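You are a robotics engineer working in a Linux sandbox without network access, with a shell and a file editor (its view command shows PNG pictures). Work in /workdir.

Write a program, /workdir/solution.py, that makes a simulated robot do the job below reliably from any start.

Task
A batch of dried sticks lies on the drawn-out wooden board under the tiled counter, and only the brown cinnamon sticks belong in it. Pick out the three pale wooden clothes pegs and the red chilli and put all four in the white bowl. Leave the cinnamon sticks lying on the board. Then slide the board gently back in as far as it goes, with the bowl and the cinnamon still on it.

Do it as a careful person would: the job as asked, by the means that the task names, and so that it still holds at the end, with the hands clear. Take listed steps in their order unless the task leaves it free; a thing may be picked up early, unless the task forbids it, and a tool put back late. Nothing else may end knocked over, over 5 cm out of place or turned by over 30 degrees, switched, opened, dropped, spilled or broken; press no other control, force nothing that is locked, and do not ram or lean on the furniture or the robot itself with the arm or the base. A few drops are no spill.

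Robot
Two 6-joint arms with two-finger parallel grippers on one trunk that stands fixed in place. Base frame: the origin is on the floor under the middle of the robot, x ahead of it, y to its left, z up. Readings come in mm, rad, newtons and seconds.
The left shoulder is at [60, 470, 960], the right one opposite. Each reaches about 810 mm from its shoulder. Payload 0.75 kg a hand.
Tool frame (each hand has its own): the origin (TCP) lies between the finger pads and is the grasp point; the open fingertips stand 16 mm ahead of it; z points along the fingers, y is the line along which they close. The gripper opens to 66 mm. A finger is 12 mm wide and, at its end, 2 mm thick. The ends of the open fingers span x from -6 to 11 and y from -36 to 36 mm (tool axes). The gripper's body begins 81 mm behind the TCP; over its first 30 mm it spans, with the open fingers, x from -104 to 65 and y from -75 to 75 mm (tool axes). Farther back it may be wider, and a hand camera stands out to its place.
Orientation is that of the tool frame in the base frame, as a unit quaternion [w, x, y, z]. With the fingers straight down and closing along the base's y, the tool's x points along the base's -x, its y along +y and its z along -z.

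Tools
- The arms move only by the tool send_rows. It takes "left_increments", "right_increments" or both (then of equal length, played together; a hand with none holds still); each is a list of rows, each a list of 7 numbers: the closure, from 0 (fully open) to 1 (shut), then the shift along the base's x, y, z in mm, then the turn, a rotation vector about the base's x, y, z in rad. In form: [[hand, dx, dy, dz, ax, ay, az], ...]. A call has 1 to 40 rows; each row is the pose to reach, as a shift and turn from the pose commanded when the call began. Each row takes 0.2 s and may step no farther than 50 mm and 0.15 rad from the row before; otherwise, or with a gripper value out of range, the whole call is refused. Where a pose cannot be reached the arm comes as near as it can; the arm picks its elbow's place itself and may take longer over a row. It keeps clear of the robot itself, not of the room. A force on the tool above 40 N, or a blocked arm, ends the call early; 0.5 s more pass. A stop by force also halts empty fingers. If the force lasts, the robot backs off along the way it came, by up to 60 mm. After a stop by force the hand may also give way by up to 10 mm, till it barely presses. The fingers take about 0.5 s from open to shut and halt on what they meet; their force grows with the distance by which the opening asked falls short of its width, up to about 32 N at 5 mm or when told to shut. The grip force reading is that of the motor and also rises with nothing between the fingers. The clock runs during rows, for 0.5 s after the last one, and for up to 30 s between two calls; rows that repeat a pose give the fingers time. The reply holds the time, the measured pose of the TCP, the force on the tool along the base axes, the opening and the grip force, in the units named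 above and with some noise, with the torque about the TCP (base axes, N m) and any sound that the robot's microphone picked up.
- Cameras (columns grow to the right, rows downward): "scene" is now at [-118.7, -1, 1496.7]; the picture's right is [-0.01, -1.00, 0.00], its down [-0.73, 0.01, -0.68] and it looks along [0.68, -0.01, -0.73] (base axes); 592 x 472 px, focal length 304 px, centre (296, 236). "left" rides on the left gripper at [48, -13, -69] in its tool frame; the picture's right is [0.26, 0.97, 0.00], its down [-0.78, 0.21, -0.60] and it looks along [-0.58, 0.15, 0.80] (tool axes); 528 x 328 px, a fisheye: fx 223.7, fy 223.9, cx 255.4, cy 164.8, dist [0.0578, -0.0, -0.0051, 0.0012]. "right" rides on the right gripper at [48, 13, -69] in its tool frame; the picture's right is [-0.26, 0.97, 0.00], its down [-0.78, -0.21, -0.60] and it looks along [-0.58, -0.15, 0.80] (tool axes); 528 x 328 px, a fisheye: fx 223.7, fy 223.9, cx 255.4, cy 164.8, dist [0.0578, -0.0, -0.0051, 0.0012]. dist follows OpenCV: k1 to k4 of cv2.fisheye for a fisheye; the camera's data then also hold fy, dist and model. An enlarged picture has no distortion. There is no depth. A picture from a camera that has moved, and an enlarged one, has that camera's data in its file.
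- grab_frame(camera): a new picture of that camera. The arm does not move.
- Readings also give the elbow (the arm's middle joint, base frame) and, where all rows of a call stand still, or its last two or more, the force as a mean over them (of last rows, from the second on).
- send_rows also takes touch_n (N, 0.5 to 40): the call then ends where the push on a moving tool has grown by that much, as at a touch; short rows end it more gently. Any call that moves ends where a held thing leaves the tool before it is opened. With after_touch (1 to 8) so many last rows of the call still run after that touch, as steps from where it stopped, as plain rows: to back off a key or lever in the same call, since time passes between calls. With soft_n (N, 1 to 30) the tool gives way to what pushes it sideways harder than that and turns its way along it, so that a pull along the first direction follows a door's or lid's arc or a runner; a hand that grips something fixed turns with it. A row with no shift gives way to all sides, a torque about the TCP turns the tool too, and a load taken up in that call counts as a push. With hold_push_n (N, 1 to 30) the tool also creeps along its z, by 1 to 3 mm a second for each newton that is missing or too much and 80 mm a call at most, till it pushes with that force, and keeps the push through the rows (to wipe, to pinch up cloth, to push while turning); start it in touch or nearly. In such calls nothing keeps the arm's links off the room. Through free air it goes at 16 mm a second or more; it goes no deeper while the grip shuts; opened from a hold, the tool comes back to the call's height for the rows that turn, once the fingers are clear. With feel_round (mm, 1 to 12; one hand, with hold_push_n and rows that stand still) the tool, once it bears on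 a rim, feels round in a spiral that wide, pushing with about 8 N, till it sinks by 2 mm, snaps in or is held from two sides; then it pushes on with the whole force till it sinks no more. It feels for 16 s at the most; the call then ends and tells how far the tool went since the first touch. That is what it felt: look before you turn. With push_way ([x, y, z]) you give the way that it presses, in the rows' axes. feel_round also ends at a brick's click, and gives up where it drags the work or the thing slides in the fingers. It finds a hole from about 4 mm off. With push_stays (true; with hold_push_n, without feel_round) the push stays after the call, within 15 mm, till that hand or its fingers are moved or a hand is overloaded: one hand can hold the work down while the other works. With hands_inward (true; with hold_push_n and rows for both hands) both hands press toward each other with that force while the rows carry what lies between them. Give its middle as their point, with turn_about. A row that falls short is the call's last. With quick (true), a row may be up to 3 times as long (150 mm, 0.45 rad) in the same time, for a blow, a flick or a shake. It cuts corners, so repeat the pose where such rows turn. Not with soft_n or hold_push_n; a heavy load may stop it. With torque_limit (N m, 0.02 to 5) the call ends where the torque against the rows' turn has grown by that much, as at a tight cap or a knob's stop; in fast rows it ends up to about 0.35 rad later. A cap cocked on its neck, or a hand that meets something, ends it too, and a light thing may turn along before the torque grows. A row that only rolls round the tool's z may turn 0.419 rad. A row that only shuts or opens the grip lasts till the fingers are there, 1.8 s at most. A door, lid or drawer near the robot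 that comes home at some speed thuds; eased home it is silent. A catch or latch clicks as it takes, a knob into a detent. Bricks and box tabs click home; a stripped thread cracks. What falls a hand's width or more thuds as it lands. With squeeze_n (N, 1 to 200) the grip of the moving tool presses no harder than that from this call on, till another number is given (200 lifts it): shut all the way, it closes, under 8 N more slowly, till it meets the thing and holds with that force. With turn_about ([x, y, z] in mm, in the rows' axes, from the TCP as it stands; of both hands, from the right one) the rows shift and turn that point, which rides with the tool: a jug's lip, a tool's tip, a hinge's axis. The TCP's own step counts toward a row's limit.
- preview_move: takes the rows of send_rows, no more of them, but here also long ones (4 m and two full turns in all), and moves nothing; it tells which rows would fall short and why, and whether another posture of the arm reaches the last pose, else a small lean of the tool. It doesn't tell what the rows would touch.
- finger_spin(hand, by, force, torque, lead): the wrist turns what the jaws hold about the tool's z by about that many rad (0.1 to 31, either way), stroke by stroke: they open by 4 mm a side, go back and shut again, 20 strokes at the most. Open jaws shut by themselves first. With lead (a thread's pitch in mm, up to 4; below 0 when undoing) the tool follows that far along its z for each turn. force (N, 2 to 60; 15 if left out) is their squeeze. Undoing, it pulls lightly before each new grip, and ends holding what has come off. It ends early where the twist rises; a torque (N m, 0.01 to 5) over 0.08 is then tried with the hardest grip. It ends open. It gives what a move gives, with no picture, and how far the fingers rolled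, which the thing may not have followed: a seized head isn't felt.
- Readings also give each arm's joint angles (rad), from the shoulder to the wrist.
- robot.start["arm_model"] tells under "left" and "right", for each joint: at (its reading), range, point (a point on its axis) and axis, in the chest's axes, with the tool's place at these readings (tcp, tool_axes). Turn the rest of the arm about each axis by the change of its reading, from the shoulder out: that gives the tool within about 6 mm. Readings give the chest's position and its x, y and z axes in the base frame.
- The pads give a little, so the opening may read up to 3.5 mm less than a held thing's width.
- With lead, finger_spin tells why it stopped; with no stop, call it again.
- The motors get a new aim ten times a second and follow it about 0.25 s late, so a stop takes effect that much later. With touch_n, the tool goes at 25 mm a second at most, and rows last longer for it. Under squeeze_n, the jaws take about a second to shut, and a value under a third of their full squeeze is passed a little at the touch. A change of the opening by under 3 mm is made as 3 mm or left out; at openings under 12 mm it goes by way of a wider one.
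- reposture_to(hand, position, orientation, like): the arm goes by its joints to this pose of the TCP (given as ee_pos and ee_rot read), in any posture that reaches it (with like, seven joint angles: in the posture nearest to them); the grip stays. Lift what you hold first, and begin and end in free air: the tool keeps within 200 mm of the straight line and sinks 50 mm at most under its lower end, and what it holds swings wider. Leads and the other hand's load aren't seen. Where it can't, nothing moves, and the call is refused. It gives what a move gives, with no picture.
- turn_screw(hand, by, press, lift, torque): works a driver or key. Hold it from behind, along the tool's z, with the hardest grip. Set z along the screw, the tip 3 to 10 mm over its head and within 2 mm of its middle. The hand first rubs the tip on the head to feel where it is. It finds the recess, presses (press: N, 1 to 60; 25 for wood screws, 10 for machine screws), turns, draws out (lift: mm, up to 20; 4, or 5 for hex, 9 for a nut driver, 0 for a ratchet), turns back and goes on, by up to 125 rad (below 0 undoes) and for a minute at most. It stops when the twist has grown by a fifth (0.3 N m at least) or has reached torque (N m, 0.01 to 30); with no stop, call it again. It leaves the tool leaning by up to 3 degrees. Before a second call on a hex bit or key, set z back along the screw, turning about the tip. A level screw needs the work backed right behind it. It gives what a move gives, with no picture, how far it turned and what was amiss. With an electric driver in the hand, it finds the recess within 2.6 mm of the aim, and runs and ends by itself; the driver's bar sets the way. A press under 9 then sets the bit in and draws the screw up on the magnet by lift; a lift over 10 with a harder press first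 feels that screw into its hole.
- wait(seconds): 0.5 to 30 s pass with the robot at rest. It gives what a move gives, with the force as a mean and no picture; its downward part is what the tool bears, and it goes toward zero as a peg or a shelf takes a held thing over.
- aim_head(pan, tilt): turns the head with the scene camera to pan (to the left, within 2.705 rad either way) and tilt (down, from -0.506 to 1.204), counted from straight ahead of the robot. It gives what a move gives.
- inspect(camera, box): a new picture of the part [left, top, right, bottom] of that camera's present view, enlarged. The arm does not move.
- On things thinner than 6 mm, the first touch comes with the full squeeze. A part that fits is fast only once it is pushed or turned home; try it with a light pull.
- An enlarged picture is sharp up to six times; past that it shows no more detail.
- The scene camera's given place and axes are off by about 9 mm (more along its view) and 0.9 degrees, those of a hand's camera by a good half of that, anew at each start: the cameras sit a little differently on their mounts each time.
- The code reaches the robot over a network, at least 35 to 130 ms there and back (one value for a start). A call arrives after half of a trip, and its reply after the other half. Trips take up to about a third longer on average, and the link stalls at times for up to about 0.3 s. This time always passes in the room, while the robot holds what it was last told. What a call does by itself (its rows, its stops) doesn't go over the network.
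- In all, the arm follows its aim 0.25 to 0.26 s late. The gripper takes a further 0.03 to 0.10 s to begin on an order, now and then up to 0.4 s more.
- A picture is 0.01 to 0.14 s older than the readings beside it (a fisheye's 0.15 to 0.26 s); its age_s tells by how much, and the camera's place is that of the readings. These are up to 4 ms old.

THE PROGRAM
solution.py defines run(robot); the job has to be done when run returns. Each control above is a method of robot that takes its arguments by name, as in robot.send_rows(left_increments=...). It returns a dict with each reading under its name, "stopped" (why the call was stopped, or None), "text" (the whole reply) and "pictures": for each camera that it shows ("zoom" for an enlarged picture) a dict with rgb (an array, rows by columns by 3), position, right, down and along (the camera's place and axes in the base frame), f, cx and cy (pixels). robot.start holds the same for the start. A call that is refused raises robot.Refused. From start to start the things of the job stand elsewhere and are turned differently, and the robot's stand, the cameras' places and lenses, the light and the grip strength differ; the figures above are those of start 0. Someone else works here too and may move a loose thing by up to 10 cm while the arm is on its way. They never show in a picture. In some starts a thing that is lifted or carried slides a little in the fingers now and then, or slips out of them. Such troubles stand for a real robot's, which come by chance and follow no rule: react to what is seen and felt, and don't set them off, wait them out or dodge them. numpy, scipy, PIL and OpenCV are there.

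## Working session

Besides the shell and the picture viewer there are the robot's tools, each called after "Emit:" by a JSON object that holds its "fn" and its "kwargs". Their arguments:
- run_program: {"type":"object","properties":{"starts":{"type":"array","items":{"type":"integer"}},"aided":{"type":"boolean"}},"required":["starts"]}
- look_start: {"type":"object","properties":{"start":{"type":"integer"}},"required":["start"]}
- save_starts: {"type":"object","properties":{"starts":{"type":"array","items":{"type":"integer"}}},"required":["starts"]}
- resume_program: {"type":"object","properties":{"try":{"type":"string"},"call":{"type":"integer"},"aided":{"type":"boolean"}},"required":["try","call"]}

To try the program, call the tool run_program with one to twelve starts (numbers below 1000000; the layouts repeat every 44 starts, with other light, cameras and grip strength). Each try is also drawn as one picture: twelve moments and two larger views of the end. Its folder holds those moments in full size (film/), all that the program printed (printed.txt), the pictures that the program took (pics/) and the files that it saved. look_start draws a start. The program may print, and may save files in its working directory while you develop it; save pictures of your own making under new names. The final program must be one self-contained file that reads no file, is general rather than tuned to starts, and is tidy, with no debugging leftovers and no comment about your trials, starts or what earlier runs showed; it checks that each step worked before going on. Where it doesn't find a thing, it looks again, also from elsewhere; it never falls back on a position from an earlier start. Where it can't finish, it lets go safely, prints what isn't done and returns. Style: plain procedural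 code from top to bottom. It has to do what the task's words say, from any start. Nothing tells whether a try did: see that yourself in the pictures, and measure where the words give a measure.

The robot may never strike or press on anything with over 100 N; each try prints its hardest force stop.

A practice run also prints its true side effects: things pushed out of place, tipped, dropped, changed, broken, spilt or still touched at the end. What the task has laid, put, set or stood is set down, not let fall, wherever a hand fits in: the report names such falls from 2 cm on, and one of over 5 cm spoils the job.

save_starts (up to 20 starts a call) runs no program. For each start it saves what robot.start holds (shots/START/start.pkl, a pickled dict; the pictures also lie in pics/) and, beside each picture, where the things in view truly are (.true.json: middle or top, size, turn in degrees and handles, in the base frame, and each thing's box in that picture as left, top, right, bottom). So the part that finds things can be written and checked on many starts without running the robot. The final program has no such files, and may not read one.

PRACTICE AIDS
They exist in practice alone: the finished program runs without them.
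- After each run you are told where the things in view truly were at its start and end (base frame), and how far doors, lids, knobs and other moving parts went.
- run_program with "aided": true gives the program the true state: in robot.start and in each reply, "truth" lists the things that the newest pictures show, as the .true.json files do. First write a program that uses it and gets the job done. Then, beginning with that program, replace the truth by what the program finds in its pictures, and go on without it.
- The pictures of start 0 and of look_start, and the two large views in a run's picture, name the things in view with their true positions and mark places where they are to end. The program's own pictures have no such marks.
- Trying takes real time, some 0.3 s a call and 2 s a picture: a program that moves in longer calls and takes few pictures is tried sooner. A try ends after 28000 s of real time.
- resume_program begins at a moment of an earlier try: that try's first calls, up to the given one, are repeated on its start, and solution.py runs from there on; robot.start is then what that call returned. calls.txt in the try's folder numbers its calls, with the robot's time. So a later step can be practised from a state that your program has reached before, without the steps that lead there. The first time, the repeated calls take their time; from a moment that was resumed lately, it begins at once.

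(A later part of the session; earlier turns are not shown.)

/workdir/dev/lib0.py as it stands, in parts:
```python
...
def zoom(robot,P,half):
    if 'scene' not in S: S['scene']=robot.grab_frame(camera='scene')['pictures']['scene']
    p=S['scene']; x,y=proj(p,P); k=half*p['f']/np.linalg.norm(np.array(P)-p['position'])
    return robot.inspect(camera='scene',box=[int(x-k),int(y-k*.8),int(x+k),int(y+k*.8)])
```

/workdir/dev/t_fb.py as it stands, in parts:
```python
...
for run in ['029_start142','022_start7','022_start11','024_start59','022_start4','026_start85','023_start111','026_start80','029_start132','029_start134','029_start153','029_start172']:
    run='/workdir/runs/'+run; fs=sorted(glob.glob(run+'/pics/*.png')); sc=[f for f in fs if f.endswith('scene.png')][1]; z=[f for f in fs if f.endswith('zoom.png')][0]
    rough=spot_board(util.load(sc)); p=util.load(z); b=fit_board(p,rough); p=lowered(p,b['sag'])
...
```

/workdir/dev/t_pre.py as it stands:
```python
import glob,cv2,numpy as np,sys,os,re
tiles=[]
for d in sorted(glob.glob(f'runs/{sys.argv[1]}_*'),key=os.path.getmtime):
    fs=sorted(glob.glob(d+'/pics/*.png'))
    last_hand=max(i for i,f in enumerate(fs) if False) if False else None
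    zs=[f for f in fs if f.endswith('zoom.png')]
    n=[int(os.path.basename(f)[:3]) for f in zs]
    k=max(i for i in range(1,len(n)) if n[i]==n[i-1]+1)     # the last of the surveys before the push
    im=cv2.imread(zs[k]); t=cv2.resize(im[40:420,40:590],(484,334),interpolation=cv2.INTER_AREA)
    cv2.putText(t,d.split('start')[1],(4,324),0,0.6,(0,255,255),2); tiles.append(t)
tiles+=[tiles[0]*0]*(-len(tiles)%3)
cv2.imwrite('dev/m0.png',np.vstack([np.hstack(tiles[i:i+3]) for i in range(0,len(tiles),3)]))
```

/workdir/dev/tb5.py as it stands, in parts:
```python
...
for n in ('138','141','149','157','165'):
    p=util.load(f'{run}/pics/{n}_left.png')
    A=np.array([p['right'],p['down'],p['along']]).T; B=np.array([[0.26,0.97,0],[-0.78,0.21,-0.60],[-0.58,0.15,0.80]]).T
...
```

```bash
cd /workdir; python3 dev/t_pre.py 042; ls runs/042_start726588; grep -v "send_rows$\|grab_frame$\|inspect$\|aim_head$" runs/042_start726588/calls.txt | head; for d in runs/04[12]_*; do echo "$(basename $d) $(ls $d/pics | grep png | sed -E 's/^[0-9]+_//; s/zoom.png/Z/; s/left.png/l/; s/right.png/r/; s/scene.png/s/' | tr -d '\n' | sed -E 's/Z{6,}$/…/')"; done
```

```text
calls.txt
film
film.png
pics
printed.txt
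solution.py
041_start131188 lrssZZlllllZrrrrrZlllllZlllllZZrr…
041_start149544 lrssZZlllllZlllllZlllllZrrrrrZZllZZrr…
041_start178190 lrssZZllllllZlllllZlllllZrrrrrZZllZZll…
041_start212235 lrssZZlllllZlllllZlllllZrrZZrrZZrrrrr…
041_start565829 lrssZZlllllZlllllZlllllZrrrZrrrrrZZllZZll…
041_start641497 lrssZZlllllZlllllZlllllZllZZrrrrrZZllZZrr…
041_start66491 lrssZZlllllZlllllZlllllZlllllZZllZZrr…
041_start712765 lrssZZlllllZlllZlllllZlllllZrrrrZllZZrrrrrZZrrZZrr…
041_start835040 lrssZZrrrrrZrrrrrZlllllZlllllZZrrZZrr…
041_start909965 lrssZZrrZrrrrrZrrZZlllZrrrrrZlllZrrrrrZrrrrr…
041_start919861 lrssZZlllllZrrrrrZrrrrrZlllllZZrr…
041_start925713 lrssZZlllZrrrrrZrrrrrZlllllZlllllZZrr…
042_start270016 lrssZZllZlllllZlllllZlllllZrrrrrZZllZZll…
042_start31254 lrssZZlllllZlllllZlllllZrrrrrZZllZZll…
042_start321593 lrssZZrrrZlllZlllllZrrrrrZlllllZlllllZZrrZZrrZZll…
042_start472530 lrssZZlllllZlllllZlllllZrrrrrZZll…
042_start487946 lrssZZlllZlllllZlllllZlllllZrrrrrZZll…
042_start504159 lrssZZlllllZlllllZlllllZlllllZZllZZrr…
042_start533690 lrssZZlllllZlllZlllllZlllllZrrrrrZZllZZll…
042_start645184 lrssZZlllllZlllllZlllllZrrrZlllllZZllZZrr…
042_start714975 lrssZZllZlllllZlllllZlllllZllZZrrrrrZZrr…
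042_start726588 lrssZZlllllZlllllZlllllZrrrZrrrrZrrrZrrrZllZZrrrrrrr…
042_start811370 lrssZZlllllZlllllZlllllZrrrrrZZllZZrr…
042_start815878 lrssZZlllZlllllZlllllZlllllZrrrrrZZll…
```

View /workdir/dev/m0.png

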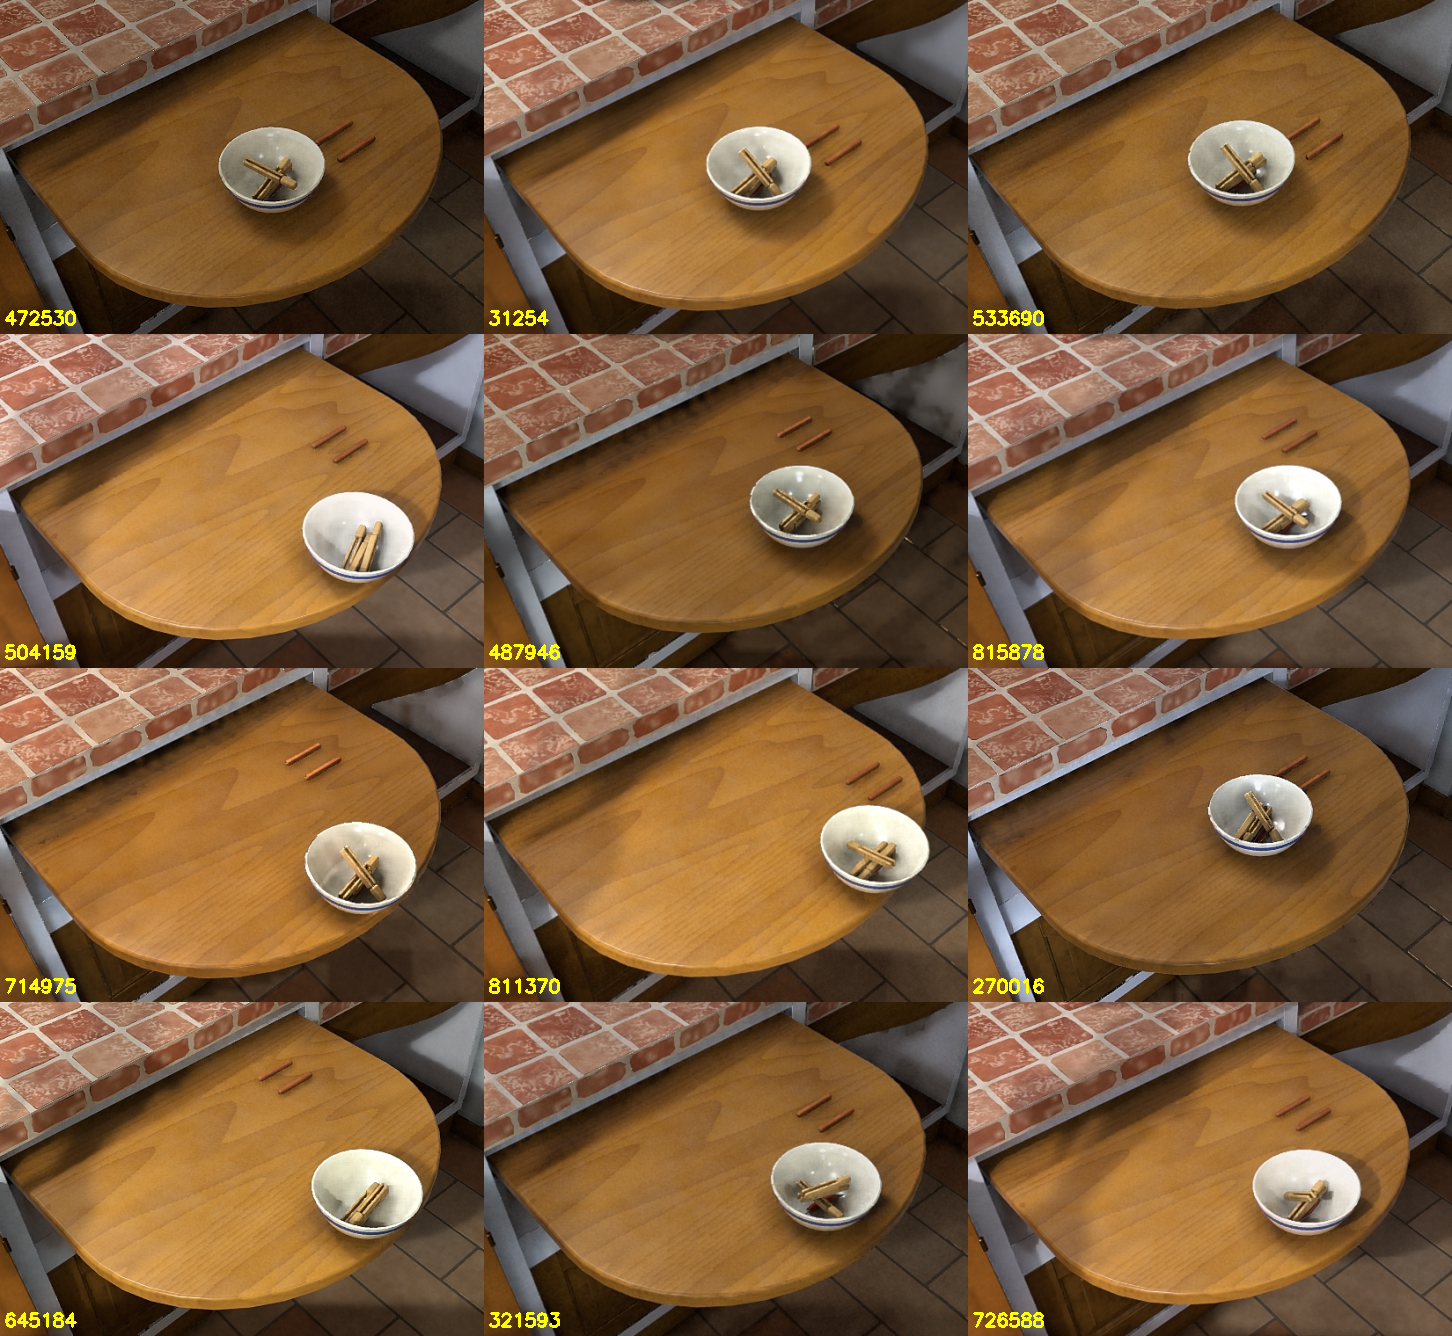

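```bash
cd /workdir; cat > dev/t_retry.py <<'EOF'
import glob,cv2,numpy as np,os,re,sys
cases=[]
for d in sorted(glob.glob('runs/04[12]_*')):
    calls=[l.split() for l in open(d+'/calls.txt')]
    zs=[f for f in sorted(glob.glob(d+'/pics/*.png')) if f.endswith('zoom.png')]
    idx=[i for i,c in enumerate(calls) if c[3]=='inspect']
    assert len(idx)==len(zs)
    for k in range(1,len(idx)-1):
        seg=calls[idx[k]+1:idx[k+1]]; g=[i for i,c in enumerate(seg) if c[3]=='grab_frame']
        if not g: continue
        after=seg[g[-1]+1:]
        if len(g) in (3,4) or (len(g)<=2 and len(after)<6) or len(g)>6:
            print(len(cases),d[5:],'call',idx[k]+1,'pics',len(g),'moves after last pic',len(after),'dur',[round(float(b[1])-float(a[1]),1) for a,b in zip(seg[g[-1]:],after)])
            cases.append((d,zs[k],zs[k+1]))
for part,name in ((cases[:10],'m0'),(cases[10:],'m1')):
    t=[]
    for d,a,b in part:
        c=np.hstack([cv2.resize(cv2.imread(f)[60:400,90:570],(372,264),interpolation=cv2.INTER_AREA) for f in (a,b)])
        cv2.putText(c,f"{cases.index((d,a,b))}: {d.split('start')[1]}",(4,20),0,0.6,(0,255,255),2); t.append(c)
    if not t: continue
    t+=[t[0]*0]*(-len(t)%2)
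    cv2.imwrite(f'dev/{name}.png',np.vstack([np.hstack(t[i:i+2]) for i in range(0,len(t),2)]))
EOF
python3 dev/t_retry.py
```

```text
0 041_start565829 call 90 pics 3 moves after last pic 10 dur [1.9, 1.6, 1.4, 1.1, 1.2, 1.1, 0.8, 3.1, 2.4, 3.5]
1 041_start712765 call 33 pics 3 moves after last pic 2 dur [2.6, 3.0]
2 041_start712765 call 105 pics 4 moves after last pic 13 dur [1.9, 1.6, 1.4, 1.2, 1.2, 0.8, 1.2, 1.0, 1.2, 1.1, 3.0, 2.4, 3.7]
3 041_start909965 call 6 pics 2 moves after last pic 3 dur [2.0, 1.3, 3.6]
4 041_start909965 call 65 pics 3 moves after last pic 20 dur [2.0, 1.4, 1.2, 1.3, 0.8, 3.0, 2.9, 3.7, 2.2, 1.4, 1.4, 1.3, 1.0, 1.0, 1.0, 0.9, 1.8, 2.6, 1.5, 3.2]
5 041_start909965 call 124 pics 3 moves after last pic 18 dur [2.2, 1.3, 1.2, 0.8, 3.4, 2.9, 2.2, 2.5, 1.2, 1.4, 1.2, 1.2, 1.1, 1.0, 0.9, 1.8, 2.4, 3.7]
6 041_start925713 call 6 pics 3 moves after last pic 2 dur [2.6, 3.8]
7 042_start270016 call 6 pics 2 moves after last pic 2 dur [2.3, 3.9]
8 042_start321593 call 6 pics 3 moves after last pic 2 dur [2.6, 3.6]
9 042_start321593 call 16 pics 3 moves after last pic 12 dur [2.1, 1.4, 1.2, 1.0, 1.0, 0.9, 1.0, 0.8, 5.0, 1.8, 2.6, 4.0]
10 042_start487946 call 6 pics 3 moves after last pic 2 dur [2.6, 3.3]
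11 042_start533690 call 32 pics 3 moves after last pic 2 dur [2.5, 2.8]
12 042_start645184 call 92 pics 3 moves after last pic 23 dur [1.9, 1.4, 1.3, 1.2, 1.0, 1.0, 1.0, 3.2, 2.8, 1.6, 2.5, 2.7, 1.6, 1.2, 1.2, 1.0, 1.1, 1.0, 0.8, 1.4, 2.7, 1.4, 4.8]
13 042_start714975 call 6 pics 2 moves after last pic 2 dur [2.2, 3.2]
14 042_start726588 call 93 pics 3 moves after last pic 2 dur [2.6, 3.8]
15 042_start726588 call 102 pics 4 moves after last pic 17 dur [2.2, 1.4, 1.4, 1.6, 1.2, 1.2, 0.9, 1.2, 1.4, 1.3, 1.3, 0.8, 3.8, 1.6, 2.4, 1.4, 3.8]
16 042_start726588 call 130 pics 3 moves after last pic 2 dur [2.6, 4.0]
17 042_start726588 call 139 pics 3 moves after last pic 16 dur [2.3, 1.2, 1.5, 1.4, 1.4, 1.4, 1.2, 1.2, 1.3, 0.8, 4.1, 1.6, 2.4, 1.6, 3.8, 1.2]
18 042_start726588 call 182 pics 7 moves after last pic 10 dur [1.8, 1.4, 1.2, 1.0, 1.1, 1.0, 1.0, 1.4, 1.8, 3.6]
19 042_start815878 call 6 pics 3 moves after last pic 2 dur [2.5, 3.4]
```

View /workdir/dev/m0.png

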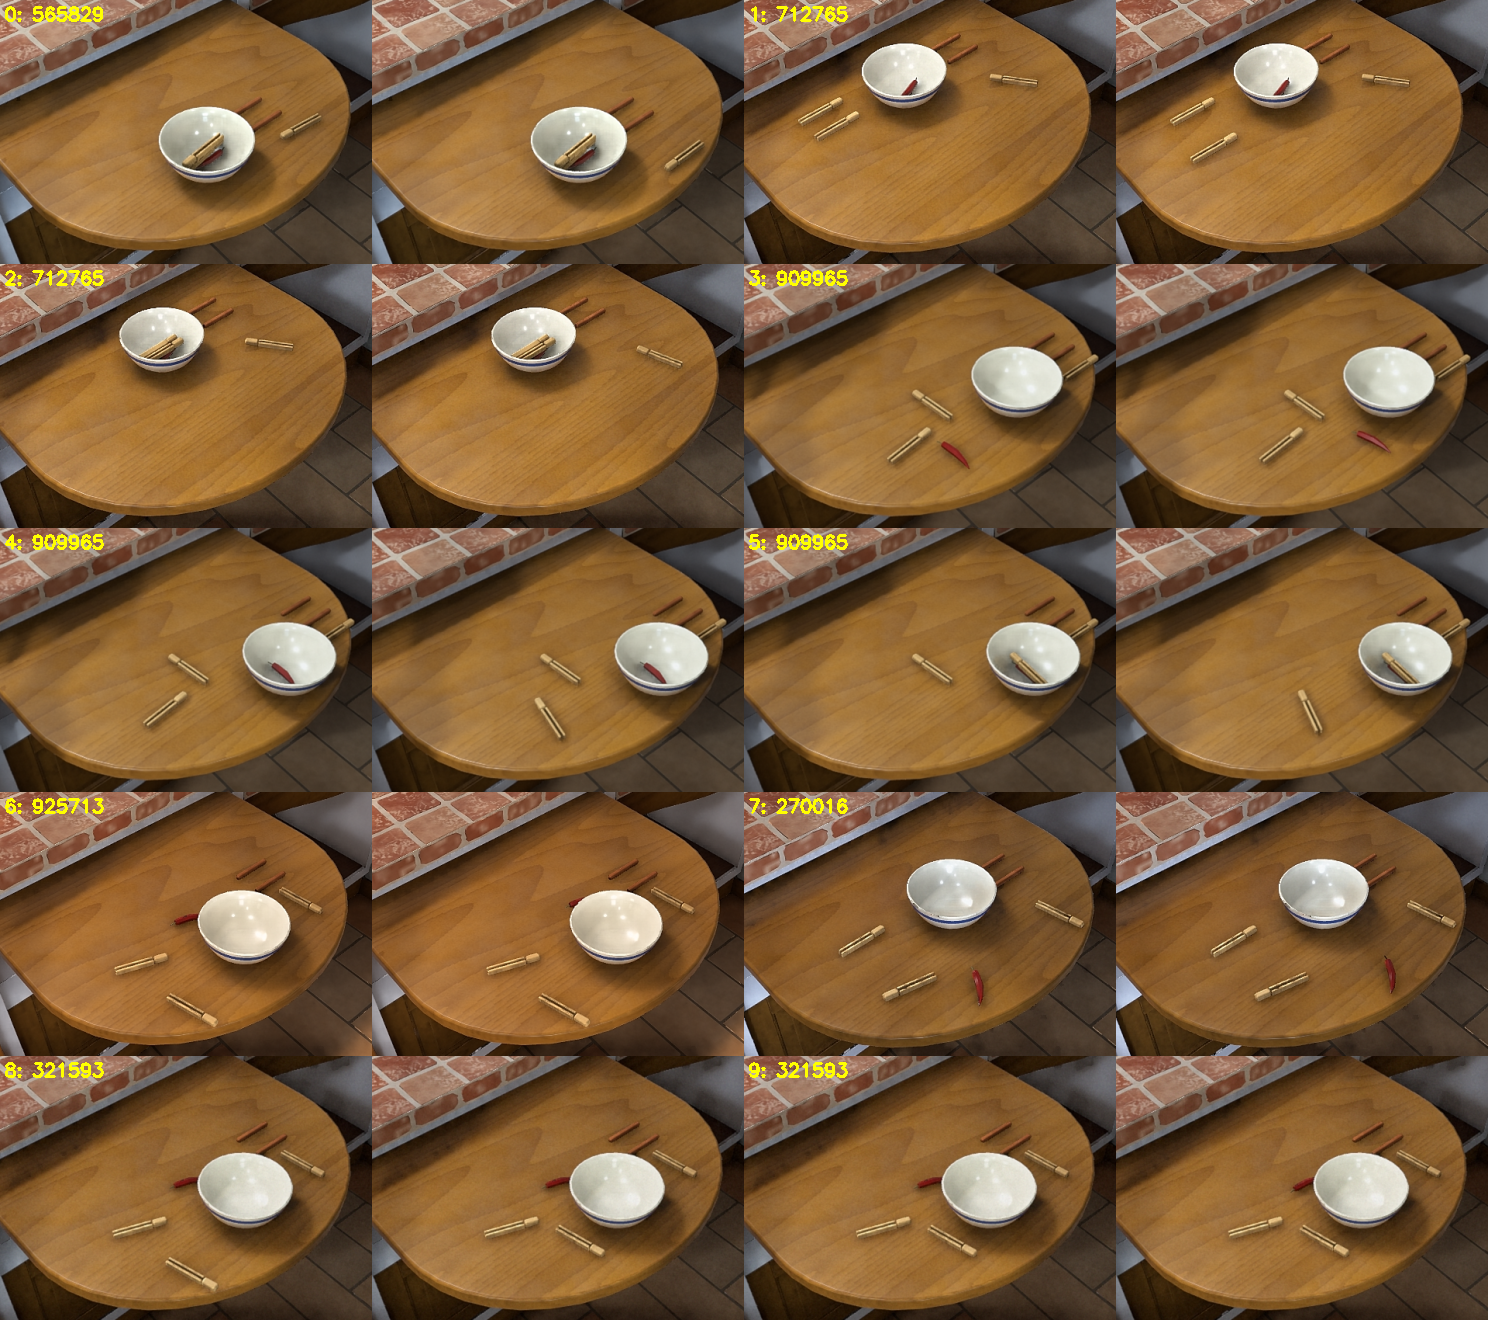

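View /workdir/dev/m1.png

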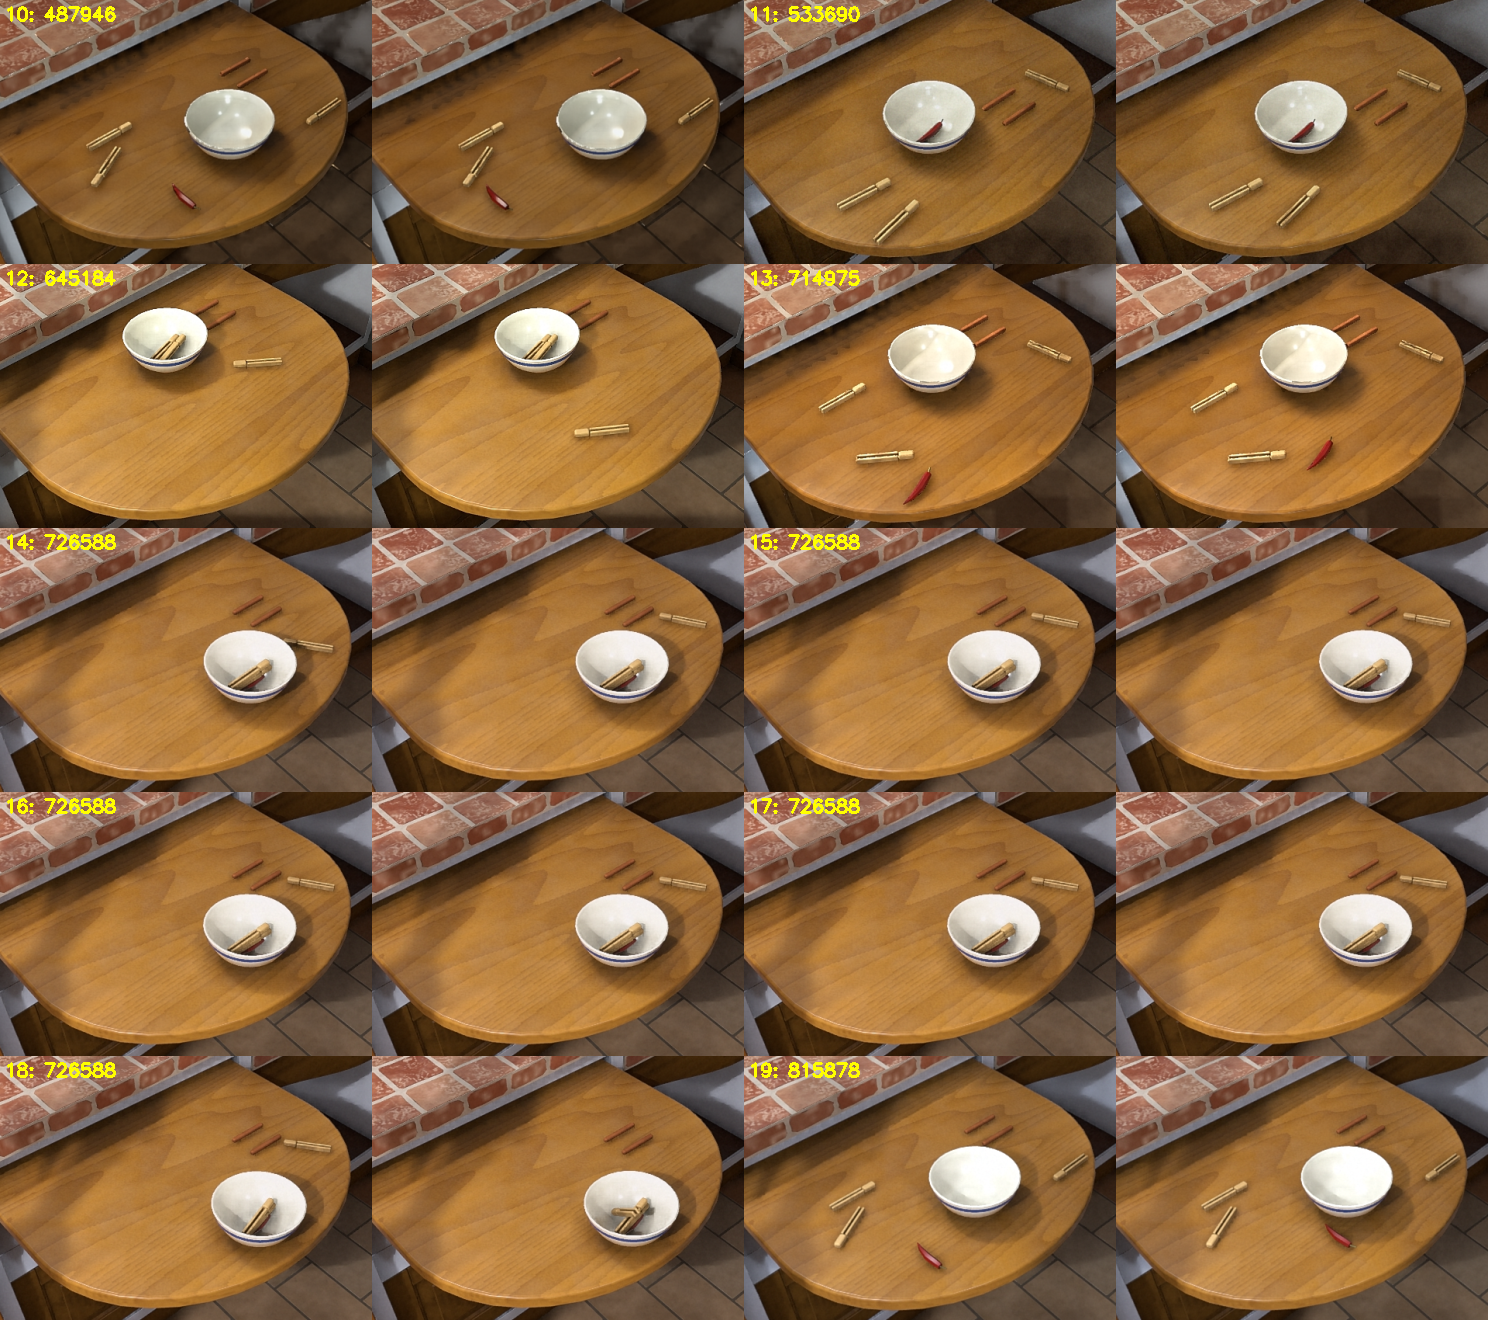

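```bash
cd /workdir; md5sum solution.py runs/04[12]_*/solution.py | cut -c1-32 | sort | uniq -c; rm -rf __pycache__; python3 - <<'EOF'
import cv2,numpy as np,glob
zs=sorted(glob.glob('runs/042_start645184/pics/*zoom.png'))[2:9]
cv2.imwrite('dev/m0.png',np.hstack([cv2.resize(cv2.imread(f)[100:230,235:365],(260,260),interpolation=cv2.INTER_CUBIC) for f in (zs[0],zs[1],zs[2],zs[4])]))
EOF
```

```text
     25 9593bd05936ee519c52a3c35f8aee209
```

View /workdir/dev/m0.png

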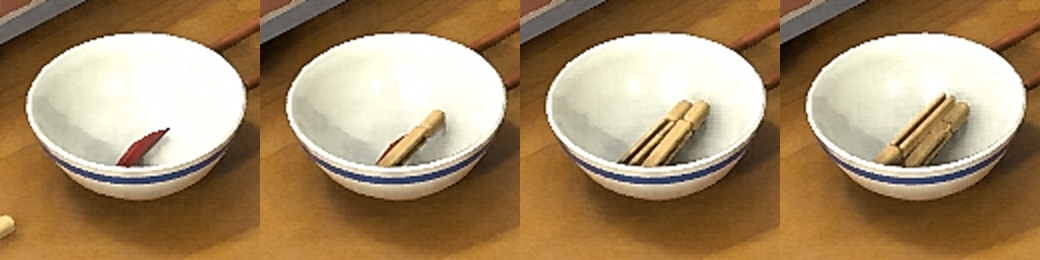

